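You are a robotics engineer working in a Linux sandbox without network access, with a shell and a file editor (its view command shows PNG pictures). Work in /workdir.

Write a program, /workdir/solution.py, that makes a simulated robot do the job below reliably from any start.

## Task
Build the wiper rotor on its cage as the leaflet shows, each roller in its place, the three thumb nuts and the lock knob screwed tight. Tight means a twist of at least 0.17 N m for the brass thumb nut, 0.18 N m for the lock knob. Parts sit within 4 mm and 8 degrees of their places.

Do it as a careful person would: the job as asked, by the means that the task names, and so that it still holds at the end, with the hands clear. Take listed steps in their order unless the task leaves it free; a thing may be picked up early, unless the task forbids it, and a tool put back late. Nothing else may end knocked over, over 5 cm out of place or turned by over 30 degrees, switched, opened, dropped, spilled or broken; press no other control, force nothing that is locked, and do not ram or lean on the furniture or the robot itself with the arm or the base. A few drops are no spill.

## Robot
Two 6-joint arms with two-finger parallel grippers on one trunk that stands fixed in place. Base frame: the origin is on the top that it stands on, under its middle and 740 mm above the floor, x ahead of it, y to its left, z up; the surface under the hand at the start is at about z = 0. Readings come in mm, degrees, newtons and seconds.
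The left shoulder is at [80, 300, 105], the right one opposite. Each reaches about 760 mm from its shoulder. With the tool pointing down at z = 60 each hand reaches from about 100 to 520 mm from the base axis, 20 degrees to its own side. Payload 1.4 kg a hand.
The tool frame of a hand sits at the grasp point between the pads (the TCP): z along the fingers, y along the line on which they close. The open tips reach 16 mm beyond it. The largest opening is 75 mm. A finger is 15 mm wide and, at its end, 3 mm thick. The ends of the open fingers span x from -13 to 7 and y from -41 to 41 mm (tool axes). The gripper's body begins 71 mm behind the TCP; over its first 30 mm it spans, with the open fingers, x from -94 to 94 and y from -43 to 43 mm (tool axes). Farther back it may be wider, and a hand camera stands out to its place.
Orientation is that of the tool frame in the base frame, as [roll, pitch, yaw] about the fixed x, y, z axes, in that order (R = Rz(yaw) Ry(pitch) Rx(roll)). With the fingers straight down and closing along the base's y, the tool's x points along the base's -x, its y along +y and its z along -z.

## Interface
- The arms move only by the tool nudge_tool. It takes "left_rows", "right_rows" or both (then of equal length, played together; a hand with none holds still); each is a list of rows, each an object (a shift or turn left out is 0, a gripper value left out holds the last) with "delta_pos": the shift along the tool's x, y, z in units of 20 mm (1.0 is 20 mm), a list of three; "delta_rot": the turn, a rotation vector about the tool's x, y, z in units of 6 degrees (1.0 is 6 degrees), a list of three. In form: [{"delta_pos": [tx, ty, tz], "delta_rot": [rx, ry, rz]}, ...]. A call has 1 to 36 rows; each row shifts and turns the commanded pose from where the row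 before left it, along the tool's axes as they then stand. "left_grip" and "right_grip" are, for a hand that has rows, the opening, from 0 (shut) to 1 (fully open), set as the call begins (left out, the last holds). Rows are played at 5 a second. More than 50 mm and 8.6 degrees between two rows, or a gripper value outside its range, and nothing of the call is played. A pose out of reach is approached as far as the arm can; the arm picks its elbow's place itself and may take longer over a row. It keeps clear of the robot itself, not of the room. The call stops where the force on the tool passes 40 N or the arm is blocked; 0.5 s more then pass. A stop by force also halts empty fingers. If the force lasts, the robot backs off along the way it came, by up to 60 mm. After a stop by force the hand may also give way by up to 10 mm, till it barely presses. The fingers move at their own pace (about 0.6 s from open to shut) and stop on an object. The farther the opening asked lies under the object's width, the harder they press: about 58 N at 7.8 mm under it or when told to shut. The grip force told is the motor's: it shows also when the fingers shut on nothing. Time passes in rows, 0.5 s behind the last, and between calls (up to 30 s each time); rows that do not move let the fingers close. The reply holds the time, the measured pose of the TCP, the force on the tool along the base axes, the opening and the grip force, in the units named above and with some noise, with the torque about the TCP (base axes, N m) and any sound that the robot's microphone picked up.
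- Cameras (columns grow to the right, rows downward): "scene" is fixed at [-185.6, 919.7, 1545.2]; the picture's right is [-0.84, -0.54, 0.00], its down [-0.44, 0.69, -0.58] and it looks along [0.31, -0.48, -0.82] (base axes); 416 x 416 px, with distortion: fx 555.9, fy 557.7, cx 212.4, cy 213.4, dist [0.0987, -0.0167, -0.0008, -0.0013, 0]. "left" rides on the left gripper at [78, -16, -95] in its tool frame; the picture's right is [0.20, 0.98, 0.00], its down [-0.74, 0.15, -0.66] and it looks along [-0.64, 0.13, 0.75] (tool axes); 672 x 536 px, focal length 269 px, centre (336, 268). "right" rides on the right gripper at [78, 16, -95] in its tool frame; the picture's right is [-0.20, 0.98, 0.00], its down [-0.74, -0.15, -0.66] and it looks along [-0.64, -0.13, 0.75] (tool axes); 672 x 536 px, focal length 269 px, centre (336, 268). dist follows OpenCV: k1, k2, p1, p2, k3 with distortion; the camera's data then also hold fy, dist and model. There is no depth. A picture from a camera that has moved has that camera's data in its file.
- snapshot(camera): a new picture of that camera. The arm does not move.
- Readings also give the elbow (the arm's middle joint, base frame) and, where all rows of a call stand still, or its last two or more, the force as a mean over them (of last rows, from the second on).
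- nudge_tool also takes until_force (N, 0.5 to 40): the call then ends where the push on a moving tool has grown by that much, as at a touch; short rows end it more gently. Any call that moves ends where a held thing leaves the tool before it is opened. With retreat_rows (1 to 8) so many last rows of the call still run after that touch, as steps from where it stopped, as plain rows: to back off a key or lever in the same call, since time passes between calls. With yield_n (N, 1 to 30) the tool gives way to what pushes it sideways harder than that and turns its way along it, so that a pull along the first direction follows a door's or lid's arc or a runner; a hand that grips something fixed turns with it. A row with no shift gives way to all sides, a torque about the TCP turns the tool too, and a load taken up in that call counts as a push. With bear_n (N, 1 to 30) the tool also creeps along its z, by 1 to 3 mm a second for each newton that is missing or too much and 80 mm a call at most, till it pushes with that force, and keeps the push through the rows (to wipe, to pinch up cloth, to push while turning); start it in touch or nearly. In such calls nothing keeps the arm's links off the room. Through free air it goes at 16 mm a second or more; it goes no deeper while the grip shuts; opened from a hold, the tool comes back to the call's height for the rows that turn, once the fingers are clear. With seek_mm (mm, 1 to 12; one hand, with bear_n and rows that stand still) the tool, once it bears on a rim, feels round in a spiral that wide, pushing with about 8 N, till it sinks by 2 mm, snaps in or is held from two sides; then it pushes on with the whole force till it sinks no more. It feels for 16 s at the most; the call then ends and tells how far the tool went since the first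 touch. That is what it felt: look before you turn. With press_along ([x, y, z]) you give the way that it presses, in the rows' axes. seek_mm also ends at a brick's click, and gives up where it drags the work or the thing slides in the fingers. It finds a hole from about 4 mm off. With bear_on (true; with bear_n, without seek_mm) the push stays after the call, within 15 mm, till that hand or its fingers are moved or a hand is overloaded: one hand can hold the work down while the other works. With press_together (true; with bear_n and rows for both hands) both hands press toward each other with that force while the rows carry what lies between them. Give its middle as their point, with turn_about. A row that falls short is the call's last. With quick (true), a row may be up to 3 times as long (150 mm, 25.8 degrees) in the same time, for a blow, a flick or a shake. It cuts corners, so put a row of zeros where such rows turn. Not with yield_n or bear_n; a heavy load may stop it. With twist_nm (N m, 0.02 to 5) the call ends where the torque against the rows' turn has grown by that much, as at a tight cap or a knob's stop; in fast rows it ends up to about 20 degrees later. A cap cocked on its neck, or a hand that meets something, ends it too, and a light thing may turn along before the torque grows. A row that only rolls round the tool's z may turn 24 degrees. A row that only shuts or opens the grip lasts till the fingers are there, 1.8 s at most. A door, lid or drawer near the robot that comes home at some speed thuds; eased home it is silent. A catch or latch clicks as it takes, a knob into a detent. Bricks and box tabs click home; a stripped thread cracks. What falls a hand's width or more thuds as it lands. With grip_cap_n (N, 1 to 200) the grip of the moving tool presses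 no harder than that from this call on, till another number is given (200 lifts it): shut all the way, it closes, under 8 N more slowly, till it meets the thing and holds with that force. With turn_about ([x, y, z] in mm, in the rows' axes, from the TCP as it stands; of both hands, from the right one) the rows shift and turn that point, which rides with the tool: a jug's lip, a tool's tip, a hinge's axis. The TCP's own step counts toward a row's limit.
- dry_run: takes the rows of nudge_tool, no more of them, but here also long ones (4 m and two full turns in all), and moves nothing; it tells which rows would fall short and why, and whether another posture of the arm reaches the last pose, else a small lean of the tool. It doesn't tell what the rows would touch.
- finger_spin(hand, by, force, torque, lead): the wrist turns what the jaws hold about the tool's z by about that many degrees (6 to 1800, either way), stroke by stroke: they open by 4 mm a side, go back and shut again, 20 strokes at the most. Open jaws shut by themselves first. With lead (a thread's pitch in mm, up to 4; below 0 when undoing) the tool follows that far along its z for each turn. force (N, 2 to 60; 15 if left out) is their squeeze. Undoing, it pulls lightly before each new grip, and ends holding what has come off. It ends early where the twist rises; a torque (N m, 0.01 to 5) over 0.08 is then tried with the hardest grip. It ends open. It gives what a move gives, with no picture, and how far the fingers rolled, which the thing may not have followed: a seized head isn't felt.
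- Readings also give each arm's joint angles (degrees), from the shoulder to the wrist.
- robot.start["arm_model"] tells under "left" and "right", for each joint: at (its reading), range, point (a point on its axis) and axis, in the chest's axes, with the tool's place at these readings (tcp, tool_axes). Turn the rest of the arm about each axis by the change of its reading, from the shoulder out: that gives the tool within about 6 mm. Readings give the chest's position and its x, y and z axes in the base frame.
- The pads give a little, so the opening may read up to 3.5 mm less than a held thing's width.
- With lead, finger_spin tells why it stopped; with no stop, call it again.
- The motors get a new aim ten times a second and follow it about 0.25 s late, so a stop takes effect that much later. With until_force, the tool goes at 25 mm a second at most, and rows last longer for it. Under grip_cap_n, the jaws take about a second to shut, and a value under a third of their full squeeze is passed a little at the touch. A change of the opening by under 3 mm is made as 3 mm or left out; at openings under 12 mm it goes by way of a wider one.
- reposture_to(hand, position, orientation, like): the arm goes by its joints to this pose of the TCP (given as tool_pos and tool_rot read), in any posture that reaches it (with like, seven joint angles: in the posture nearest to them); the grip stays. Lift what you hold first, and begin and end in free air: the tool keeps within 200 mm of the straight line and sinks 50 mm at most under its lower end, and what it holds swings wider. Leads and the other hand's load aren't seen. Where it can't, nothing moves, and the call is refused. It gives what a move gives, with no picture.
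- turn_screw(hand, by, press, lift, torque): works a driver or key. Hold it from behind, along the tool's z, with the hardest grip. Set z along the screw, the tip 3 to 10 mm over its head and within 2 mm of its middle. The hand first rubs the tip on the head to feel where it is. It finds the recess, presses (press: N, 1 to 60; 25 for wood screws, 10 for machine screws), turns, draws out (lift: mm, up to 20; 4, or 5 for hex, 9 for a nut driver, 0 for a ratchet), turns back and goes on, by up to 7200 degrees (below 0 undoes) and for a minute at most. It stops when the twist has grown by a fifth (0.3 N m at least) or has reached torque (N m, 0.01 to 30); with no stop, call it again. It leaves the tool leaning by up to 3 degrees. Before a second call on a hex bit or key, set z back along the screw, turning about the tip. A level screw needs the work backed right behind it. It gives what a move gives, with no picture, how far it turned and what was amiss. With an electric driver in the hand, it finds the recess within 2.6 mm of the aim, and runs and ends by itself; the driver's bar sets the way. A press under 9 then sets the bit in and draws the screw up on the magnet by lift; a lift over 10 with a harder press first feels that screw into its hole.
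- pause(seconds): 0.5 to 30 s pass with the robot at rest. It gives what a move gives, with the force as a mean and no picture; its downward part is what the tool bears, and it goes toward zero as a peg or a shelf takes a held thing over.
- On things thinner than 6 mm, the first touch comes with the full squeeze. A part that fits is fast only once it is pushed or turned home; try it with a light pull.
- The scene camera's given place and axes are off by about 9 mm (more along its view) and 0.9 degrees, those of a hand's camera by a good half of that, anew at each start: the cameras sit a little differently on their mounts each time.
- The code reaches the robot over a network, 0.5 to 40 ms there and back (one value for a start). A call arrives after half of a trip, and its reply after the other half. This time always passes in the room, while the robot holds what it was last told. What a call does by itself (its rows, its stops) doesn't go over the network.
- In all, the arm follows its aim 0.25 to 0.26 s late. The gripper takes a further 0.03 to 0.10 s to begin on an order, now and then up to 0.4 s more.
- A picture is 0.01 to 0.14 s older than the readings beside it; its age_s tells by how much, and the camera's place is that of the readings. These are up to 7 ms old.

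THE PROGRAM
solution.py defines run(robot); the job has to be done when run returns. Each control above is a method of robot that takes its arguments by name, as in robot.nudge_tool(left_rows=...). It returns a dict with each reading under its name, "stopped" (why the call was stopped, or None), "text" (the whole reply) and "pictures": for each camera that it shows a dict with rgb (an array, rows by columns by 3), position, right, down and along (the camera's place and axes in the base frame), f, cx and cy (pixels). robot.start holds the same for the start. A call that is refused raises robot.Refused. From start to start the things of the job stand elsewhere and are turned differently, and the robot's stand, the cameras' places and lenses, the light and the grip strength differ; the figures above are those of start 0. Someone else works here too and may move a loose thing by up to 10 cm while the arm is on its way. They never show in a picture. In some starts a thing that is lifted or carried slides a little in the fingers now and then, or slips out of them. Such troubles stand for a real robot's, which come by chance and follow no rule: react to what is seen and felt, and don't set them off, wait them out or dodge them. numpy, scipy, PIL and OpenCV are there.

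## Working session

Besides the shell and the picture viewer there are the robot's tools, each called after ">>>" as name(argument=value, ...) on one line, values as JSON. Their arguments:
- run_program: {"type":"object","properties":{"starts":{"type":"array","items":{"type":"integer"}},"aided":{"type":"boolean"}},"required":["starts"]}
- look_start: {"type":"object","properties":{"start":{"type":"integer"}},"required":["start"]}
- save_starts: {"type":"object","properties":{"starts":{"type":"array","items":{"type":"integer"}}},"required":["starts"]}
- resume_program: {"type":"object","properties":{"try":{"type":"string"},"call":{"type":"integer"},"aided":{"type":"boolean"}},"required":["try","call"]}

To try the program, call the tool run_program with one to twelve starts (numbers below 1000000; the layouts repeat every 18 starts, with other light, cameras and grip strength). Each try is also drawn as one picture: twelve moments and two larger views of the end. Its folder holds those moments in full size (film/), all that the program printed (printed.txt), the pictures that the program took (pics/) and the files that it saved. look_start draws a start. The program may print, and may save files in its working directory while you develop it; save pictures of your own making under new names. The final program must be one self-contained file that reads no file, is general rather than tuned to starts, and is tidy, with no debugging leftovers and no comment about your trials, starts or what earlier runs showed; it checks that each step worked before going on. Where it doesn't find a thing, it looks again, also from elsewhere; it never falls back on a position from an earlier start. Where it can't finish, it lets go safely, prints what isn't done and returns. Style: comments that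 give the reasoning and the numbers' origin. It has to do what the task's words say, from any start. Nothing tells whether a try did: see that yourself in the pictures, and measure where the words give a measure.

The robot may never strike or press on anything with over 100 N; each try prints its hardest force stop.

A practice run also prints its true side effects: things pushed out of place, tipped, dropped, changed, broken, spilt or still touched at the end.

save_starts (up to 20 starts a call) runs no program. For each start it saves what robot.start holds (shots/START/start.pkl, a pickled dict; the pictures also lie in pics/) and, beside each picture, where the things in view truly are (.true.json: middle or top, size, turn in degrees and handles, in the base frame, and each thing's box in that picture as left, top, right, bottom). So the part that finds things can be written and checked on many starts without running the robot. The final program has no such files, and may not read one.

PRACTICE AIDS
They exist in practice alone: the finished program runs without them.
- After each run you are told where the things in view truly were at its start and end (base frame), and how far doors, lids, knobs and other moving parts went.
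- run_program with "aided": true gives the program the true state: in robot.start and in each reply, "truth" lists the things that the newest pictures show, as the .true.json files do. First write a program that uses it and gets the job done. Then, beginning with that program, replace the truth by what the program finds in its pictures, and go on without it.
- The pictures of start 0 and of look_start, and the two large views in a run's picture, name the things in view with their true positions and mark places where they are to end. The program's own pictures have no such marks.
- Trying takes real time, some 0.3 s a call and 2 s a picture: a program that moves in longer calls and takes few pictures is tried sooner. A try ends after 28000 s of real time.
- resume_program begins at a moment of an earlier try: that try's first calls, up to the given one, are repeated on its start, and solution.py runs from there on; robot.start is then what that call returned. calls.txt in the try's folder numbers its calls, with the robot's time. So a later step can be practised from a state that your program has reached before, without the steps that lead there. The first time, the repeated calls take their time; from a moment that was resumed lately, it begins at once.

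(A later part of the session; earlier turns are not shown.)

```bash
cd /workdir; cat src/a_head.py src/d_models.py src/h_find.py
```

```text
"""Builds the wiper rotor on its cage.

All lengths are in mm and all angles in degrees.  The "world" frame is that of
the jig: its origin lies on the table under the middle of the cage, x points to
the green dot and z up.  Poses are 4 x 4 matrices.
"""
import itertools
import math
import re

import cv2
import numpy as np
from scipy import ndimage
from scipy.spatial import ConvexHull, cKDTree


class Failed(Exception):
    """A step did not work; the text says which."""


class Blocked(Failed):
    """A move was given up before it began."""


class Lost(Failed):
    """A search of the whole table was in vain."""


# ---------------------------------------------------------------- geometry

X, Y, Z = np.eye(3)


def unit(v):
    return v / (np.linalg.norm(v, axis=-1, keepdims=True) + 1e-12)


def rmat(rotation_vector):
    return cv2.Rodrigues(np.radians(np.asarray(rotation_vector, float)))[0]


def rvec(matrix):
    return np.degrees(cv2.Rodrigues(np.ascontiguousarray(matrix[:3, :3]))[0].ravel())


def pose(at=(0, 0, 0), turn=None):
    T = np.eye(4)
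    T[:3, 3] = at
    if turn is not None:
        T[:3, :3] = turn
    return T


def inv(T):
    return pose(-T[:3, :3].T @ T[:3, 3], T[:3, :3].T)


def apply(T, points):
    return np.asarray(points, float) @ T[:3, :3].T + T[:3, 3]


def shifted(T, by):
    return pose(T[:3, 3] + by, T[:3, :3])


def twisted(T, twist, about=None):
    """T turned by twist[3:] about a point (its own origin if none is given), then shifted by twist[:3]."""
    about = T[:3, 3] if about is None else about
    R = rmat(twist[3:])
    return pose(about + R @ (T[:3, 3] - about) + twist[:3], R @ T[:3, :3])


def between(A, B):
    """The twist that takes pose A to pose B."""
    return np.r_[B[:3, 3] - A[:3, 3], rvec(B[:3, :3] @ A[:3, :3].T)]


def angle(a, b):
    return math.degrees(math.acos(np.clip(unit(a) @ unit(b), -1, 1)))


def from_line(points, a, b):
    """How far each point is from the straight piece between a and b."""
    share = np.clip((points - a) @ (b - a) / ((b - a) @ (b - a)), 0, 1)
    return np.linalg.norm(points - a - share[:, None] * (b - a), axis=1)


def heading(v):
    return math.degrees(math.atan2(v[1], v[0]))


def wrap(a, period=360):
    return (a + period / 2) % period - period / 2


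def polar(radius, bearing, z=0.0):
    return np.array([radius * math.cos(math.radians(bearing)), radius * math.sin(math.radians(bearing)), z])


def tool_turn(bearing, pitch, roll=0.0):
    """Fingers down, then leant by pitch so that they point toward the bearing; the camera hangs behind."""
    return rmat(Z * bearing) @ rmat(-Y * pitch) @ rmat(Z * roll) @ np.diag([-1.0, 1.0, -1.0])


# ---------------------------------------------------------------- what the gripper, the jig and the parts look like

# All sizes that the task does not give were measured in the hand cameras' pictures.


def box(x, y, z):
    return np.array([[a, b, c] for a in x for b in y for c in z], float)


def finger_shape(sign):
    """Three straight pieces of one finger's outline, in the tool frame with y counted from its pad."""
    ends = np.array([[(6.76, 2.95, 11.4), (6.56, 6.6, -8.4)], [(6.65, 8.8, -16), (7.55, 19.85, -45)],
                     [(-11.5, -0.2, 7), (-52.7, 2.2, -37.8)]]) * [1, sign, 1]
    return Shape(edges=[segment(a, b, 12) for a, b in ends], fillers=[drum(0.5, -71, -70)])


FINGER_TIP = np.vstack([box((7, -4), (0, 2.6), (16,)), box((7, -30), (0, 7.5), (-12,))])
FINGER_ROOT = np.vstack([FINGER_TIP[4:], box((9, -74), (3, 26), (-57, -82)), box((-90,), (3, 26), (-62, -82))])
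CARRIAGE = box((12, -94), (-46, 46), (-68, -96))


def gripper_outline(gap):
    """The gripper as convex pieces, each given by its corners."""
    return [(piece + Y * gap / 2) * [1, sign, 1] for piece in (FINGER_TIP, FINGER_ROOT) for sign in (1, -1)] + [CARRIAGE]


def faces(corners):
    """The planes that bound a convex body: rows of a normal and an offset."""
    return np.unique(np.round(ConvexHull(corners).equations, 4), axis=0)


class Gripper:
    """A gripper as something that hides things.  It counts 1 mm bigger, since its own edges are not wanted."""

    def __init__(self, T, gap):
        self.T, self.pieces = T, [faces(corners) - [0, 0, 0, 1] for corners in gripper_outline(gap)]

    def ball(self):
        return apply(self.T, [-30, 0, -50]), 100

    def hides(self, points, eye):
        back, hidden = inv(self.T), np.zeros(len(points), bool)
        for planes in self.pieces:
            a, b = (apply(back, p) @ planes[:, :3].T + planes[:, 3] for p in (points, eye))
            crossing = a / (a - b + 1e-9)
            hidden |= np.where(a > b, crossing, 0).max(axis=1) < np.where(a < b, crossing, 1).min(axis=1)
        return hidden


# The jig, measured in pictures from many sides.  Its rods are named by the dots at their feet.
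RODS = {"green": polar(40, 0), "red": polar(40, 120), "yellow": polar(40, -120)}
DOTS = {"green": np.array([62.8, 0.8, 10]), "red": np.array([-30.75, 55, 10]), "yellow": np.array([-30.8, -53.2, 10])}
CAGE_TOP, SPIDER_SEAT, ROD_SHOULDER, ROD_TOP = 18.0, 156.8, 157.5, 175.0
ROD_DRUMS = [d for at in RODS.values() for d in (drum(4, CAGE_TOP, ROD_SHOULDER, at=at), drum(3, ROD_SHOULDER, ROD_TOP, at=at))]
PLATE_EDGES = [polygon([(-79.8, -84.9), (74.4, -84.9), (74.4, 84.9), (-79.8, 84.9)], 10, 7),
               polygon([(-77.4, -42.8), (-66.1, -42.8), (-66.1, 42.8), (-77.4, 42.8)], 10, 5),
               circle(49.9, CAGE_TOP), circle(28.9, CAGE_TOP)] + [circle(9, 10, at) for at in DOTS.values()]
PLATE_FILLERS = [drum(49.9, 10, CAGE_TOP, 28.9)] + [drum(9, 10, 19, at=polar(52, b)) for b in (60, 180, 300)]
PLATE = Thing("jig", Shape(edges=PLATE_EDGES, fillers=PLATE_FILLERS + ROD_DRUMS), np.eye(4))
ROD_TIPS = Thing("jig", Shape([drum(r, bottom, top, at=at) for at in RODS.values()
                               for r, bottom, top in ((4, 120, ROD_SHOULDER), (3, ROD_SHOULDER, ROD_TOP))]), np.eye(4))
JIG = Thing("jig", Shape(ROD_DRUMS, PLATE_EDGES, PLATE_FILLERS), np.eye(4))


def hexagon(radius, z):
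    return polygon([polar(radius, b)[:2] for b in range(0, 360, 60)], z, 1.7)


def spider_shape():
    edges, fillers = [hexagon(6.35, 60.5)], [drum(5.5, 41.6, 60.5)]
    edges += [segment(polar(6.35, b, 41.6), polar(6.35, b, 60.5), 4) for b in range(0, 360, 60)]
    for b in (0, 120, 240):
        one_arm = [circle(3.25, 6, (40, 0), 10)]
        for z in (0, 6):
            one_arm += [segment(polar(16.5, 60 * side, z), [41, 10.05 * side, z], 8) for side in (1, -1)]
            one_arm += [np.roll(circle(10.1, z, (40, 0), 20), 5, axis=0)[:10]]
        edges.append(np.vstack(one_arm) @ np.kron(np.eye(2), rmat(Z * b)).T)
        fillers += [drum(10.1, 0, 6, 3.25, polar(40, b))] + [drum(13.6 - r / 10, 0, 6, at=polar(r, b)) for r in (5, 11, 17, 22, 26)]
    return Shape([drum(9, 6, 28.2), drum(6.75, 28.2, 41.6), drum(2.9, 60.5, 72.2)], edges, fillers)


class Kind:
    """A sort of part.  Its frame has its origin in the middle of its underside, as it is to be mounted.

    Its colour shows best at the height "face".  It is gripped across "width": when upright with the fingertips
    down at the height "reach" or, if need be, up to "spare" higher; when lying at its "waist".  It looks the same
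    after a turn by "period" about its axis (0: after any turn), and "either_way" if it may also be upside down.
    After a fall its axis has one of the "tilts", and it settles into such a tilt by itself from "catch" degrees
    off (by its centre of weight).
    """

    def __init__(self, name, count, colour, shape, face, width, reach, spare, waist, tilts, catch, period=0, either_way=False):
        self.name, self.count, self.colour, self.shape, self.face = name, count, colour, shape, face
        self.width, self.reach, self.spare, self.waist, self.tilts, self.catch = width, reach, spare, waist, tilts, catch
        self.period, self.either_way = period, either_way
        solids = shape.solids
        self.height = solids[:, 4].max()
        self.radius = (np.hypot(solids[:, 0], solids[:, 1]) + solids[:, 2]).max()
        self.size = max(self.radius, min(self.height, 45))

    def at(self, T):
        return Part(self, self.shape, T)

    def resting(self, spot, turn):
        """The part, so turned, with its waist over the spot and its lowest point as high as the spot."""
        part = self.at(pose(spot - turn @ Z * self.waist, turn))
        return self.at(shifted(part.T, Z * (spot[2] - part.heights()[0])))


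class Part(Thing):
    @property
    def tilt(self):
        tilt = angle(self.T[:3, 2], Z)
        return min(tilt, 180 - tilt) if self.kind.either_way else tilt

    @property
    def upright(self):
        return self.tilt < 25

    @property
    def sprawls(self):
        """Whether it is the spider and has fallen over; it then rests on two arms and the tip of its shaft."""
        return self.kind is SPIDER and not self.upright

    @property
    def middle(self):
        return apply(self.T, Z * self.kind.waist)

    def heights(self):
        """How high its lowest and its highest point are."""
        x, y, radius, bottom, top, _ = self.shape.solids.T
        ends = np.array([apply(self.T, np.c_[x, y, z])[:, 2] for z in (bottom, top)])
        rim = radius * math.sin(math.radians(self.tilt))
        return (ends - rim).min(), (ends + rim).max()


def roller(name, colour, height):
    return Kind(name + " roller", 4, colour, Shape([drum(10, 0, height, 4.5)]), face=height, width=20,
                reach=max(4, height - 24), spare=min(height - 11, 17), waist=height / 2, tilts=(0, 90), catch=11, either_way=True)


LONG, MEDIUM, SHORT = roller("long", "white", 42), roller("medium", "brown", 32), roller("short", "black", 22)
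RING = Kind("guide ring", 1, "tan", Shape([drum(50, 0, 8, 30)], [circle(4.7, 8, at, 12) for at in RODS.values()]),
            face=8, width=20, reach=3, spare=0, waist=4, tilts=(0,), catch=11, period=120, either_way=True)
SPIDER = Kind("drive spider", 1, "steel", spider_shape(),
              face=6, width=18, reach=10, spare=10, waist=20, tilts=(0, 112), catch=36, period=120)
NUT = Kind("thumb nut", 3, "brass", Shape([drum(11, 4.5, 13.8, 3.3), drum(7.3, 0, 4.5, 3.3)]),
           face=13.8, width=22, reach=3.5, spare=4.5, waist=9, tilts=(0, 45, 90, 180), catch=16)
DISC = Kind("spreader disc", 1, "steel", Shape([drum(28.2, 0, 2.2), drum(11.6, 4, 13, 7.2)], [], [drum(11.6, 0, 4, 7.2)]),
            face=2.2, width=23, reach=4.5, spare=2.5, waist=1, tilts=(0, 180), catch=72)
COUPLING = Kind("hex coupling", 1, "blue", Shape([drum(14.1, 0, 20.2)], [hexagon(6.7, 0), hexagon(6.7, 20.2)]),
                face=20.2, width=24.2, reach=4, spare=9, waist=10, tilts=(0, 90), catch=16, period=60, either_way=True)
KNOB = Kind("lock knob", 1, "black", Shape([drum(15.1, 5, 13.2), drum(8, 0, 5)], [circle(13.1, 15.8)], [drum(13.1, 13.2, 15.8)]),
            face=13.2, width=30, reach=3.5, spare=4.5, waist=9, tilts=(0, 90, 180), catch=11)
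KINDS = [LONG, MEDIUM, SHORT, RING, SPIDER, NUT, DISC, COUPLING, KNOB]


# ---------------------------------------------------------------- finding things on the table


class Patch:
    """A grid of cells over a piece of the table."""

    CELL = 3.0

    def __init__(self, low, high):
        self.x, self.y = np.mgrid[low[0]:high[0]:self.CELL, low[1]:high[1]:self.CELL]
        self.free = np.ones(self.x.shape, bool)  # where parts can be
        self.rails = ~self.free  # where white rollers are not looked for
        self.raised = self.within(np.eye(4), (-80, 75), (-85, 85))  # where the ground is some 10 mm high, as on the jig's plate

    def from_above(self, view, image, z):
        """What an image of the view holds where each cell shows at the height z; 0 outside it."""
        lens = np.array([[view.f, 0, view.centre[0]], [0, view.f, view.centre[1]], [0, 0, 1]])
        back = inv(view.T)
        H = lens @ np.c_[back[:3, 1] * self.CELL, back[:3, 0] * self.CELL, apply(back, [self.x[0, 0], self.y[0, 0], z])]
        depth = H[2, 0] * np.arange(self.x.shape[1]) + H[2, 1] * np.arange(self.x.shape[0])[:, None] + H[2, 2]
        return cv2.warpPerspective(image, H, self.x.shape[::-1], flags=cv2.INTER_NEAREST | cv2.WARP_INVERSE_MAP) * (depth > 30)

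    def count(self, views, colour, z):
        """For each cell, how many views see it at the height z, and how many of them see the colour there."""
        marks = np.array([self.from_above(view, view.open * (1 + view.coloured(colour)), z) for view in views])
        return (marks > 0).sum(axis=0), (marks == 2).sum(axis=0)

    def near(self, at, radius):
        return np.hypot(self.x - at[0], self.y - at[1]) < radius

    def seen_from(self, T):
        """The cells' x and y in the frame T."""
        return np.moveaxis(apply(inv(T), np.dstack([self.x, self.y, 0 * self.x])), -1, 0)[:2]

    def within(self, T, across, along):
        """The cells in a rectangle of the frame T."""
        x, y = self.seen_from(T)
        return (x > across[0]) & (x < across[1]) & (y > along[0]) & (y < along[1])

    def relief(self, views):
        """How high things may stand on each cell: wherever a picture shows the mat, its line of sight is empty."""
        levels = np.array([4, 11, 18, 27, 37, 50, 65, 85, 110, 140, 175, 210, 250, 290])
        seen, empty = np.swapaxes([self.count(views, "mat", z) for z in levels], 0, 1)
        # Shiny parts mirror the mat now and then, so of many pictures a few may disagree.
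        return np.r_[0, levels[1:], 330][np.cumprod(empty <= seen // 8, axis=0).sum(axis=0)]

    def points(self, height):
        """Points on the tops and the walls of a map of heights."""
        height = ndimage.maximum_filter(height, 2)[::2, ::2]
        x, y, lowest = self.x[::2, ::2], self.y[::2, ::2], ndimage.minimum_filter(height, 3)
        points = [np.c_[x[height > 0], y[height > 0], height[height > 0]]]
        for z in range(3, 330, 7):
            wall = (lowest < z) & (z < height)
            points.append(np.c_[x[wall], y[wall], np.full(wall.sum(), z)])
        return np.vstack(points)

    def spots(self, votes, patterns, count):
        """The best places for any of the patterns (parts at the origin): votes on it, and none just round it.

        The votes are given for one level, that of its face, or for several, each of which then cuts a slice from it.
        """
        size = int((patterns[0].kind.size + 8) / self.CELL)
        cells = np.mgrid[-size:size + 1, -size:size + 1].reshape(2, -1).T * self.CELL
        scores = np.zeros((len(patterns),) + self.x.shape)
        for (number, pattern), level in itertools.product(enumerate(patterns), votes):
            face = (on_face(pattern, cells) if len(votes) == 1 else in_slice(pattern, cells, level)).reshape(2 * size + 1, -1)
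            away = ndimage.distance_transform_edt(~ndimage.binary_fill_holes(face), self.CELL)
            halo = (away > 3.5) & (away < 9.5)
            scores[number] += cv2.filter2D(votes[level], -1, face / face.sum() - 0.7 * halo / halo.sum()) / len(votes)
        score, which = scores.max(axis=0), scores.argmax(axis=0)
        peaks = np.argwhere((score == ndimage.maximum_filter(score, 7)) & (score > 0.2))
        best = sorted(map(tuple, peaks), key=lambda cell: -score[cell])[:count]
        return [shifted(patterns[which[cell]].T, [self.x[cell], self.y[cell], 10 * self.raised[cell]]) for cell in best]


def face_level(part):
    """The height at which a part's colour shows best: flanks mirror the mat, faces that look up do not."""
    if part.upright:
        return part.middle[2] + part.kind.face - part.kind.waist
    low, high = part.heights()
    return low + min(0.75 * (high - low), 25)


def on_face(part, places):
    """Which of the places the part covers, as seen from straight above."""
    return part.hides(np.c_[places, np.full(len(places), -20.0)], part.middle + Z * 1e5)


def in_slice(part, places, z):
    """Which of the places lie in the part at the height z."""
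    x, y, radius, bottom, top, _ = part.shape.solids.T
    a, b, c = apply(inv(part.T), np.c_[places, np.full(len(places), z)]).T[..., None]
    return ((np.hypot(a - x, b - y) < radius) & (bottom < c) & (c < top)).any(axis=1)


def colour_share(part, views):
    """How much of a part has its colour in the views: of its face or, as that may glare, of its whole skin."""
    places = part.middle[:2] + grid(part.kind.size, 2)
    places = places[on_face(part, places)]
    regions = np.c_[places, np.full(len(places), face_level(part))], surface(part, 4)
    shares = [max(view.coloured(part.kind.colour)[pixel][clear].mean() for pixel, clear in spots)
              for view in views for spots in [[view.locate(points) for points in regions]] if all(clear.any() for _, clear in spots)]
    return float(np.median(shares)) if shares else 0.0


def likeness(share, part, views):
    """How like the part the pictures look, from 0 to 1: by the share of its edges that show, and by its colour."""
    if part.heights()[0] < -5:
        # So deep in the table it cannot be; the disc fits like that when it is taken to be the wrong way up.
        return 0.0
    if part.sprawls:
        # Its underside mirrors the mat, but its many edges are telling enough.
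        return share
    return share * (0.4 + 0.6 * colour_share(part, views))


def behind_arm(view, arm, point):
    """Whether an arm hides a point: the camera's own up to the elbow, or the other one, which is parked."""
    own = arm is view.arm
    middles, radii = limb_balls(arm, view.q if own else PARKED)
    return (from_line(middles, view.eye, point) < radii - 8)[:16 if own else None].any()


def good_views(thing, views, count=5):
    """The views that show most of a thing, from near by."""
    points, arms = surface(thing, 9), {view.arm for view in views}
    shares = [view.locate(points)[1].mean() * (not any(behind_arm(view, arm, thing.at) for arm in arms)) for view in views]
    ranked = sorted(zip(shares, views), key=lambda pair: np.linalg.norm(pair[1].eye - thing.at) / (pair[0] + 0.01) ** 3)
    return [view for share, view in ranked if share > 0.6][:count]


ON_TABLE = np.array([8, 8, 0.5, 0.01, 0.01, 20])  # how far off a first guess of a part on the table may be
LYING = np.array([8, 8, 3, 0.01, 0.01, 20])  # round parts lie up to 2 mm lower than their outline has it
ANYHOW = np.array([8, 8, 8, 10, 10, 20])
CLOSE_BY = np.array([5, 5, 0.7, 0.01, 0.01, 5])  # the same for a part that has been found, in a new picture


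def edge_directions(view):
    """For each pixel a vector at twice the angle of its edge, so that light-to-dark and dark-to-light are alike."""
    smooth = cv2.GaussianBlur(view.fine / np.float32(64), (0, 0), 1)
    dx, dy = (cv2.Sobel(smooth, -1, *order) / 8 for order in ((1, 0), (0, 1)))
    field = (dy * dy - dx * dx).sum(axis=2) - 2j * (dx * dy).sum(axis=2)
    # From 3 grey levels a pixel on, an edge counts in full.
    return ndimage.gaussian_filter(field / (abs(field) + 3 ** 2), 1.5) * view.open


def likely_turns(part):
    """How a part may be turned that has fallen about as guessed, and may lean on something."""
    if part.sprawls:
        # With one side on the jig's plate or the ring's stand it is rolled by 8 degrees.
        return [rmat(Z * bearing) @ rmat(-Y * part.tilt) @ rmat(Z * roll) for bearing in range(0, 360, 8) for roll in (0, -8, 8)]
    # One step moves its far end by 6 mm.
    step = math.degrees(6 / max(part.kind.radius, part.kind.height / 2, 20))
    spins = range(0, 120, 8) if part.kind is SPIDER else (-10, 0, 10) if 25 < part.tilt < 155 else [0]
    return [rmat([a, b, 0]) @ rmat(Z * spin) @ part.T[:3, :3]
            for spin in spins for a, b in grid(15 if part.kind is SPIDER else 30 if part.kind in (RING, DISC) else 20, step)]


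def poses_by_edges(part, views):
    """The poses, near a rough one, in which a part's edges best run along those of the pictures."""
    reach = 36 if part.sprawls else min(part.kind.size * 0.6, 24)
    shifts = np.array([[x, y, z] for x, y in grid(reach, 3) for z in ((0, 6) if part.sprawls else (0, 5, 11))])
    fields, scored = [edge_directions(view) for view in views], []
    for turn in likely_turns(part):
        turned, agreements = part.kind.resting(part.middle * [1, 1, 0], turn), []
        for view, field in zip(views, fields):
            rows = part.shape.outline(apply(inv(turned.T), view.eye))[::3]
            rows = rows[~turned.hides(apply(turned.T, rows[:, :3]), view.eye)]
            points = apply(turned.T, rows[:, :3])
            along = unit(view.project(points + 0.1 * rows[:, 3:] @ turn.T)[0] - view.project(points)[0]) @ [1, 1j]
            x, y, depth = (((points - view.eye) @ view.T[:3, :3]).T[:, None].astype(np.float32)
                           + (shifts @ view.T[:3, :3]).T[..., None].astype(np.float32))
            column, row = (np.clip(a / depth * view.f + middle + 0.5, 0, size - 1).astype(int)
                           for a, middle, size in zip((x, y), view.centre.tolist(), view.size.tolist()))
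            agreements.append((field[row, column] * np.conj(along ** 2).astype(np.complex64)).real)
        score = np.hstack(agreements).mean(axis=1)
        scored.append((score.max(), shifted(turned.T, shifts[score.argmax()])))
    return [T for _, T in sorted(scored, key=lambda pair: -pair[0])[:8]]


def examine(part, views, others, least_views, leaning=False):
    """Fits a part, from a rough pose, to the views.  Returns its likeness and the part as fitted."""
    kind, views = part.kind, good_views(part, views)
    if len(views) < least_views:
        return 0.0, part
    if leaning or part.sprawls:
        starts, spread, reaches = poses_by_edges(part, views[:4]), ANYHOW, (6, 5, 4, 3, 2, 2)
        part = kind.at(starts[0])
    elif kind is RING:
        # It often leans a little on its stand.
        starts, spread, reaches = around(part.T, 6, 3), ANYHOW, (10, 8, 6, 5, 4, 3, 2)
    else:
        starts, spread, reaches = around(part.T, 6, 3), LYING if 25 < part.tilt < 155 else ON_TABLE, (4, 3, 2, 2)
    share, part = fit(part, starts, views, spread, others, reaches=reaches)
    if kind in (RING, COUPLING):
        share, part = fit(part, [part.T @ pose(turn=rmat(Z * by)) for by in range(0, kind.period, 5)], views, spread, others)
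    # With one picture only, or with the freedom to lean, more things would fit.
    return likeness(share, part, views) * (1 if len(views) > 1 else 0.85) * (0.9 if leaning else 1), part


def candidates(kind, tilt, views, patch, others, fallen):
    """Parts of a kind that may rest on the patch with this tilt, each with its likeness."""
    whole_turn = 180 if kind.either_way else 360
    turns = range(0, whole_turn, 15) if tilt % 180 else range(0, 120, 10) if kind is SPIDER else [0]
    patterns = [kind.resting(Z * 7 * (kind is RING and not fallen), rmat(Z * turn) @ rmat(-Y * tilt)) for turn in turns]
    # A spider that lies has no one face: its shaft slopes, and one of its arms stands up.
    levels = (9, 18, 27, 45, 65) if patterns[0].sprawls else [face_level(patterns[0])]
    free, votes = patch.free & ~(patch.rails & (kind is LONG)), {}
    for level in levels:
        seen, hits = np.where(patch.raised, patch.count(views, kind.colour, level + 10), patch.count(views, kind.colour, level))
        votes[level] = free * hits / np.maximum(seen, min(2, len(views)))
    guesses = [kind.at(T) for T in patch.spots(votes, patterns, kind.count + 4)]
    # One picture may take a part that lies for one that stands, or the other way round.
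    scored = [examine(guess, views, others, 1 + fallen) for guess in guesses]
    if fallen and not patterns[0].sprawls:
        # What fits only in part may lean on something.
        halfway = sorted([i for i, (score, _) in enumerate(scored) if 0.2 < score < 0.75], key=lambda i: -scored[i][0])
        scored += [examine(guesses[i], views, others, 2, leaning=True) for i in halfway[:2]]
    return scored


def other_way_up(part, views, others):
    """The part turned end for end, if that suits the pictures better; else None.

    Upside down, a nut shows nearly all the edges of an upright one and those of its hub as well; with the disc it is
    the other way round.  So it is not the share of the edges that tells, but how many more of them show than fail to.
    """
    def evidence(thing):
        matches = [Match(view, thing, 2, others) for view in views]
        return sum(2 * match.agreement() - len(match.offset) for match in matches) - 1000 * (thing.heights()[0] < -5)

    kind = part.kind
    if 180 not in kind.tilts or 25 < part.tilt < 155:
        return None
    # Either its widest piece has been seen at the right height, or its lowest point has.
    over = kind.at(part.T @ pose(Z * 2 * kind.waist, rmat(Y * 180)))
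    guesses = over, kind.resting(np.r_[part.middle[:2], max(part.heights()[0], 0)], over.T[:3, :3])
    over = max((fit(guess, around(guess.T, 10, 2), views, CLOSE_BY, others, reaches=(5, 4, 3, 2, 2))[1] for guess in guesses), key=evidence)
    return over if evidence(over) > evidence(part) else None


def overlap(a, b):
    """Whether two parts cannot both be where they are thought to be.  Under a spider that lies there is room."""
    return a.sprawls == b.sprawls and np.linalg.norm((a.middle - b.middle)[:2]) < 0.6 * (min(a.kind.radius, 28) + min(b.kind.radius, 28))


def find_parts(wanted, views, patch, known, fallen=False):
    """Finds as many as it can of the wanted parts (a list of kinds); the best fit wins where two lie at one place."""
    scored = [pair for kind in KINDS if kind in wanted for tilt in (kind.tilts if fallen else [0])
              for pair in candidates(kind, tilt, views, patch, [JIG] + known, fallen)]
    found = []
    for score, part in sorted(scored, key=lambda pair: -pair[0]):
        missing = wanted.count(part.kind) > sum(other.kind is part.kind for other in found)
        if score > 0.55 and missing and not any(overlap(part, other) for other in found + known):
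            part = fallen and other_way_up(part, good_views(part, views), [JIG] + known) or part
            part.score = score
            found.append(part)
    return found


def base_frame(hands):
    """Where the robot's base truly lies in the world, by the two shoulders."""
    left, right = (apply(hand.arm.foot(), hand.arm.shoulder) for hand in hands)
    turn = rmat(Z * (heading(left - right) - 90))
    return pose((left + right) / 2 * [1, 1, 0] - turn @ [60, 0, 0], turn)


def ground_points(views, patch, parts):
    """Points all over the mat and the jig's plate, where a part that falls is likely to come to lie."""
    ground = (patch.count(views, "mat", 0)[1] > 0) | patch.within(np.eye(4), (-92, 86), (-97, 97))
    for part in parts:
        ground |= patch.near(part.at, part.kind.radius + 10)
    return np.c_[patch.x[ground], patch.y[ground]]


def fixed_points(views, patch, base, parts):
    """Points on everything that stays where it is: the robot, the jig, the ring's stand, the leaflet and the like."""
    height = patch.relief(views)
    # The jig and the robot have models of their own.  Beside its feet the robot hides the mat, and behind them the table ends.
    known = patch.within(np.eye(4), (-92, 86), (-97, 97)) | patch.within(base, (-900, 125), (-900, 900))
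    for part in parts:
        known |= patch.near(part.at, part.kind.radius + 10)
    height[~ndimage.binary_opening((height > 0) & ~known, np.ones((3, 3)))] = 0
    # Where no mat shows behind a thing, the relief is as high as can be.  But only the leaflet, at the far side, is
    # tall, and it leans back from its foot by 30 degrees (taken as 27).
    seen, hits = patch.count(views, "white", 8)
    ahead, aside = patch.seen_from(base)
    tall, strip = (height > 60) & (ahead > 450), ((aside - aside.min()) // 25).astype(int)
    foot = ndimage.minimum_filter1d(ndimage.minimum(np.where(tall, ahead, 999), strip, range(strip.max() + 1)), 3)
    height = np.minimum(height, np.where(tall, 6 + 2 * (ahead - foot[strip]), 60 * (seen > 0)))
    # The ring's stand is a white rectangle with rails 12 mm high; the ring hides some of it.
    white = ndimage.binary_opening((hits > 0.6 * seen) & ~patch.within(np.eye(4), (-85, 80), (-90, 90)), np.ones((2, 2)))
    for part in parts:
        if part.kind is not RING:
            white &= ~patch.near(part.at, part.kind.radius + 5)
    labels, _ = ndimage.label(ndimage.binary_dilation(white | (patch.count(views, "tan", 15)[1] > 0.5 * seen), iterations=2))
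    for number, cells in enumerate(ndimage.find_objects(labels), 1):
        own = white & (labels == number)
        if own.sum() > 30 and 70 < max(labels[cells].shape) * patch.CELL < 220:
            height[ndimage.binary_dilation(labels == number, iterations=3)] = 0
            height[ndimage.find_objects(own.astype(int))[0]] = 12
    plate = np.mgrid[-80:76:5, -85:86:5, 3:11:7].reshape(3, -1).T
    return [patch.points(height), plate, surface(JIG, 4), apply(base, np.vstack([trunk_points(), FOOT_PLATE, FOOT_PLATE * [1, -1, 1]]))]
```

```bash
cd /workdir; cat src/j_bench.py src/l_run.py
```

```text
# ---------------------------------------------------------------- the bench: what lies where


class Bench:
    """The two hands and what is known of the things on the table."""

    def __init__(self, robot):
        self.hands = [Hand(robot, "left"), Hand(robot, "right")]
        self.active = self.hands[0]  # the hand that is at work; the other one is parked
        self.base, self.ground, self.fixed, self.loose, self.mounted = None, None, [], [], []
        self.overlooked = []  # the kinds of the parts that the survey did not find
        self.pending = None  # the part that was last let go over its place, till it is seen to be there
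        self.doubted = []  # parts that were not there when a hand came for them
        self.views = []  # the pictures taken since a hand last came for a part
        self.chance = np.random.default_rng(0)

    def other(self, hand):
        return self.hands[hand is self.hands[0]]

    def missing(self):
        """The kinds of the parts whose place is not known."""
        known = [part.kind for part in self.loose + self.mounted + [hand.held for hand in self.hands if hand.held]]
        return [kind for kind in KINDS for _ in range(kind.count - known.count(kind))]

    def obstacles(self, hand, without=None, planning=False):
        """All that the hand has to avoid, but for one part.  In planning, the other arm counts as parked."""
        other = self.other(hand)
        points = self.fixed + [surface(part, 3.5) for part in self.loose + self.mounted + [self.pending]
                               if part is not None and part is not without]
        return Obstacles(points + [arm_points(other.arm, PARKED if planning else other.q, other.gap)])

    def table(self):
        return Patch(apply(self.base, [-150, -780, 0]), apply(self.base, [780, 780, 0]))

    def survey(self):
        """Calibrates both arms and finds the parts."""
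        for hand in self.hands:
            raise_hand(hand)
        for hand in self.hands:
            hand.travel(PARKED, first_obstacles(hand, self.other(hand)))
        views = [view for hand in self.hands for view in look_round(hand, self.other(hand))]
        self.base = base_frame(self.hands)
        self.loose = find_parts(self.missing(), views, self.table(), [])
        if self.missing():
            for hand in self.hands:
                obstacles = first_obstacles(hand, self.other(hand))
                views += pictures_from(hand, sweep(SURVEY_SWINGS[:0:-1] - 14), obstacles, 0)
                hand.travel(PARKED, obstacles)
            self.loose += find_parts(self.missing(), views, self.table(), self.loose)
        self.fixed = fixed_points(views, self.table(), self.base, self.loose)
        self.ground = ground_points(views, self.table(), self.loose)
        self.overlooked = self.missing()

    def park(self, hand):
        if span(hand.q, PARKED) > 30:
            hand.travel(PARKED, self.obstacles(hand))

    def go(self, hand, q, opening=None, then=()):
        """Takes a hand to a posture, with the other one parked."""
        self.park(self.other(hand))
        self.active = hand
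        hand.travel(q, self.obstacles(hand), opening, then)

    def views_from(self, hand, postures):
        """Pictures from those of the postures that the hand can get to."""
        for q in postures:
            try:
                self.go(hand, q)
            except Blocked:
                continue
            self.views.append(hand.look())
            yield self.views[-1]

    def views_of(self, target):
        """Pictures of a point from up to three sides with the active hand, then with the other."""
        for hand in (self.active, self.other(self.active)):
            obstacles, chosen = self.obstacles(hand, planning=True), []
            for q in sorted(looking_postures(hand.arm, target), key=lambda q: span(q, hand.q)):
                sight = target - hand.arm.camera(q)[:3, 3]
                # The fingers stay 90 mm high, above any part whose place is not known.
                if (len(chosen) < 3 and all(angle(sight, old) > 30 for _, old in chosen)
                        and hand.arm.tool(q)[2, 3] > 90 and obstacles.clearance(hand.arm, q, hand.gap) > 22):
                    chosen.append((q, sight))
            yield from self.views_from(hand, [q for q, _ in chosen])

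    def open_cells(self, patch, anywhere):
        """The patch, with those cells marked on which a missing part may have come to lie."""
        relief, cells = self.fixed[0], np.dstack([patch.x, patch.y])

        def near(points):
            return cKDTree(points[:, :2]).query(cells, distance_upper_bound=6)[0] < 5

        tall = near(relief[relief[:, 2] > 20])
        low = near(relief) & ~tall
        patch.raised |= low
        if anywhere:
            # The leaflet's drawings look like parts, so even then what stands up and is wider than a part is left out.
            patch.free = ~ndimage.binary_opening(tall, np.ones((19, 19)), border_value=1)
        else:
            # The rails of the ring's stand look like white rollers, and the floor like steel.
            patch.free, patch.rails = (near(self.ground) | low) & ~tall, low
        for part in self.loose + self.mounted:
            patch.free &= ~patch.near(part.middle, min(part.kind.radius, 15))
        return patch

    def forget_gone(self):
        """What falls may knock other parts over.  Those that the latest views show to be gone count as missing."""
        for part in list(self.loose):
            views = [view for view in good_views(part, self.views) if np.linalg.norm(view.eye - part.middle) < 480]
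            if len(views) > 1:
                others = [JIG] + [other for other in self.mounted + self.loose if other is not part]
                share, seen = fit(part, around(part.T, 4, 2), views, CLOSE_BY, others)
                if likeness(share, seen, views) < 0.35:
                    LOG_("gone", part.kind.name, share, apply(inv(self.base), part.at))
                    self.loose.remove(part)

    def find_in(self, patch, anywhere=False):
        """Notes the missing parts that show on the patch in the latest views.  Returns whether all are known now."""
        def find(kinds, patch):
            # What has twice turned out not to be there is likely something else.
            false = [part for part in self.doubted if sum(overlap(part, other) for other in self.doubted) > 1]
            return find_parts(kinds, self.views, self.open_cells(patch, anywhere), self.loose + self.mounted + false, fallen=True)

        self.forget_gone()
        for guess in find(self.missing(), patch):
            # From afar much may pass for a part, so each find has to stand the test of pictures taken near it.
            close = [view for view in self.views if np.linalg.norm(view.eye - guess.middle) < 300 and view.locate(guess.middle)[1]]
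            found = [guess]
            if len(close) < 2 and list(itertools.islice(self.views_of(guess.middle), 2)):
                found = find([guess.kind], Patch(guess.middle - 90, guess.middle + 90))
            self.loose += found
            self.doubted += [] if found else [guess]
            for part in found:
                LOG_("found", part.kind.name, part.score, part.tilt, apply(inv(self.base), part.middle))
                if part.kind in self.overlooked and part.upright:
                    # The survey has taken it for a piece of the relief.
                    self.overlooked.remove(part.kind)
                    self.fixed[0] = self.fixed[0][np.linalg.norm((self.fixed[0] - part.at)[:, :2], axis=1) > part.kind.radius + 12]
        return not self.missing()

    def search(self, near):
        """Looks for the missing parts: round a place, then all over the table."""
        for _ in self.views_of(near * [1, 1, 0]):
            if len(self.views) > 1 and self.find_in(Patch(near - 250, near + 250)):
                return
        for hand in (self.active, self.other(self.active)):
            if list(self.views_from(hand, sweep(SURVEY_SWINGS + self.chance.uniform(-14, 14)))) and self.find_in(self.table()):
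                return
        if not self.find_in(self.table(), anywhere=True):
            self.doubted, self.views = [], []
            raise Lost("not to be found: " + ", ".join(kind.name for kind in self.missing()))

    def anchor(self, view, hiders):
        """Finds a picture's slack by the edges of the jig and the spider, so that it shows the tips just where they are."""
        index = np.arange(6)
        for reach in (6, 4, 3, 2):
            equations = Equations(6)
            equations.expect(index, -view.slack, 2 * SLACK)
            for thing in [PLATE, ROD_TIPS] + [part for part in self.mounted if part.kind is SPIDER]:
                match = Match(view, thing, reach, [JIG] + self.mounted + hiders)
                equations.add_edges(index, -match.rows(view.eye), match)
            view.update(view.slack + equations.solve())


# How far a part may sit from where it was thought to be in the fingers (tool axes): they centre it between
# them, but it can slide along the pads and swivel about the line between them.
IN_HAND = np.array([1.5, 0.3, 1.5, 1, 2, 1])
SLID = np.array([6, 0.5, 6, 1.5, 15, 1.5])


def gauge(bench, hand):
    """Measures where the held part is relative to the jig.  Returns the twist by which it was not where it was thought.

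    Its pose in the hand is then set so that the readings give that relation, which also takes up what the
    arm's calibration misses just here.
    """
    if not hand.holds():
        raise Failed("it has slipped out of the fingers")
    view, kind = hand.look(), hand.held.kind
    bench.anchor(view, [kind.at(view.tool @ hand.held.T)])
    guess, axes = kind.at(view.tool @ hand.held.T), view.tool[:3, :3]
    hiders = [JIG, Gripper(view.tool, view.gap)] + bench.mounted

    def fitted(spread, slides, swivels):
        starts = [view.tool @ twisted(hand.held.T, np.array([x, 0, z, 0, swivel, 0]), Z * 8) for x, z in slides for swivel in swivels]
        return fit(guess, starts, [view], spread, hiders, axes, masked=False, reaches=(4, 3, 3, 2, 2))

    share, part = fitted(IN_HAND, grid(3, 1.5), [0])
    first = share
    if share < 0.65:
        wide = fitted(SLID, grid(12, 2), range(-24, 25, 6))
        if wide[0] > max(share + 0.2, 0.6):
            share, part = wide
    LOG_("gauge", first, share, between(guess.T, part.T), view.slack)
    if share < 0.3:
        raise Failed("it does not show between the fingers as it should")
    hand.held.T = inv(hand.tool) @ part.T
    return between(guess.T, part.T)


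# The task allows 4 mm; the pictures give a part's height to about 1.5 mm.
SEATED = 3.0


def expected(bench, step, part):
    """Whether a hand has let go of the step's part over its place, and this is as low as it should have got."""
    return bench.pending is not None and part.at[2] < step.rest + SEATED


def on_rod_in(bench, view, step):
    """The step's part at the height where it best fits a picture, and its likeness there."""
    bench.anchor(view, [step.kind.at(step.at_height(step.rest))])
    scored = []
    for z in np.r_[step.rest, step.bottom:step.entry + 2:2.5]:
        T = step.at_height(z)
        share, part = fit(step.kind.at(T), [T], [view], [0.3, 0.3, 1.5, 1, 1, 1], [JIG] + bench.mounted, reaches=(3, 2, 2))
        # The spider's round steps look rather like a disc, so what is not expected has to show more plainly.
        scored.append((likeness(share, part, [view]) - 0.18 * (not expected(bench, step, part)), part))
        if scored[0][0] > 0.8:
            break
    return max(scored, key=lambda pair: pair[0])


def seen_on_rod(bench, step):
    """The step's part as it shows on its rod or shaft, at whatever height; None if it is not there."""
    likely = []
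    for view in itertools.islice(bench.views_of(step.at_height(step.rest + step.kind.height / 2)[:3, 3]), 4):
        score, part = on_rod_in(bench, view, step)
        LOG_("seen", score, part.at[2] - step.rest)
        if score > 0.65 and expected(bench, step, part):
            return part
        # Before the leaflet, a bare rod may pass for a white roller; but not from two sides at the same height.
        if score > 0.42:
            if any(abs(part.at[2] - other.at[2]) < 4 for _, other in likely):
                return part
            likely.append((score, part))
    return next((part for score, part in likely if score > 0.5 and expected(bench, step, part)), None)
# ---------------------------------------------------------------- the job


def bring(bench, step):
    """Takes a part to its place, or one stage nearer to it."""
    parts = [part for part in bench.loose if part.kind is step.kind]
    parts = [part for part in parts if hung_up(part)] or parts
    if not parts:
        raise Failed("none is known to be on the table")
    way = best_way(bench, step, parts)
    if way is None:
        # They may have been seen wrongly, so they are looked for anew, and every posture gets another chance.
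        bench.loose = [part for part in bench.loose if part not in parts]
        bench.doubted += parts
        for hand in bench.hands:
            hand.refused = []
        raise Failed("no hand can get at it")
    LOG_("way", way.hand.name, way.rating, angle((way.part.T @ way.grip)[:3, 2], -Z), way.part.tilt, apply(inv(bench.base), way.part.at),
         way.landing and (apply(inv(bench.base), way.landing.at), way.landing.tilt))
    pick(bench, way)
    if way.landing is None:
        put_on(bench, way.hand, step)
    else:
        set_down(bench, way.hand, way.landing)


def free_hand(bench):
    hand = bench.active
    if hand.held is not None and hand.holds():
        put_away(bench, hand)
    hand.held = None


def take_stock(bench, step):
    """Finds out where the part has got to.  Returns it if it rests in its place."""
    free_hand(bench)
    near = bench.active.tool[:3, 3]
    bench.loose = [part for part in bench.loose if not hung_up(part)]
    part = seen_on_rod(bench, step) if step.begun and step.kind in bench.missing() else None
    if part is not None and part.at[2] < step.rest + SEATED:
        return part
    bench.pending = None
    if part is not None:
        print(f"{step.name} has hung up {part.at[2] - step.rest:.0f} mm too high")
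        bench.loose.append(part)
    elif bench.missing():
        bench.search(near)
    return None


def mount(bench, step):
    """Gets a part to rest in its place, whatever happens to it on the way."""
    patience = 16
    while patience > 0:
        for action, cost in ((bring, 1), (take_stock, 0)):
            try:
                part = None if action is bring and (bench.active.held or bench.pending) else action(bench, step)
            except Failed as trouble:
                print(f"Trouble with {step.name}: {trouble}")
                part, cost = None, {Blocked: 0.25, Lost: 4}.get(type(trouble), 1)
            if part is not None:
                return part
            patience -= cost
    raise Failed(f"{step.name} could not be mounted")


def tighten(bench, step, part):
    """Screws a nut or knob home, and looks whether it has gone down all the way."""
    left = RUN_DOWN[step.kind]
    for last in (False, False, False, False, True):
        try:
            tight = screw(bench, step, part, left)
        except Failed as trouble:
            print(f"Trouble in screwing {step.name}: {trouble}")
            tight = False
        part = seen_on_rod(bench, step)
        if part is None:
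            bench.pending = None
            part, left = mount(bench, step), RUN_DOWN[step.kind]
        elif part.at[2] < step.bottom + SEATED and (tight or last):
            if not tight:
                print(f"Not sure that {step.name} is tight: the fingers slip before they feel it")
            return
        else:
            # A picture gives the height to half a turn or so; too few turns do less harm than too many.
            left = max(part.at[2] - step.bottom - 0.5, 0) * 360
    raise Failed(f"{step.name} could not be screwed home")


def run(robot):
    bench, steps = Bench(robot), leaflet_steps()
    try:
        bench.survey()
        while steps:
            step = steps[0]
            BEGIN_(bench, step)
            for hand in bench.hands:
                hand.refused = []
            part = mount(bench, step)
            if step.threaded:
                tighten(bench, step, part)
            bench.mounted.append(step.kind.at(step.seat))
            bench.pending = None
            steps.pop(0)
    except Failed as trouble:
        print(f"Gave up: {trouble}.  Not done: " + "; ".join(step.name for step in steps))
    try:
        if bench.fixed:
            free_hand(bench)
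            bench.park(bench.active)
    except Failed as trouble:
        print(f"The hands could not be cleared away: {trouble}")
```

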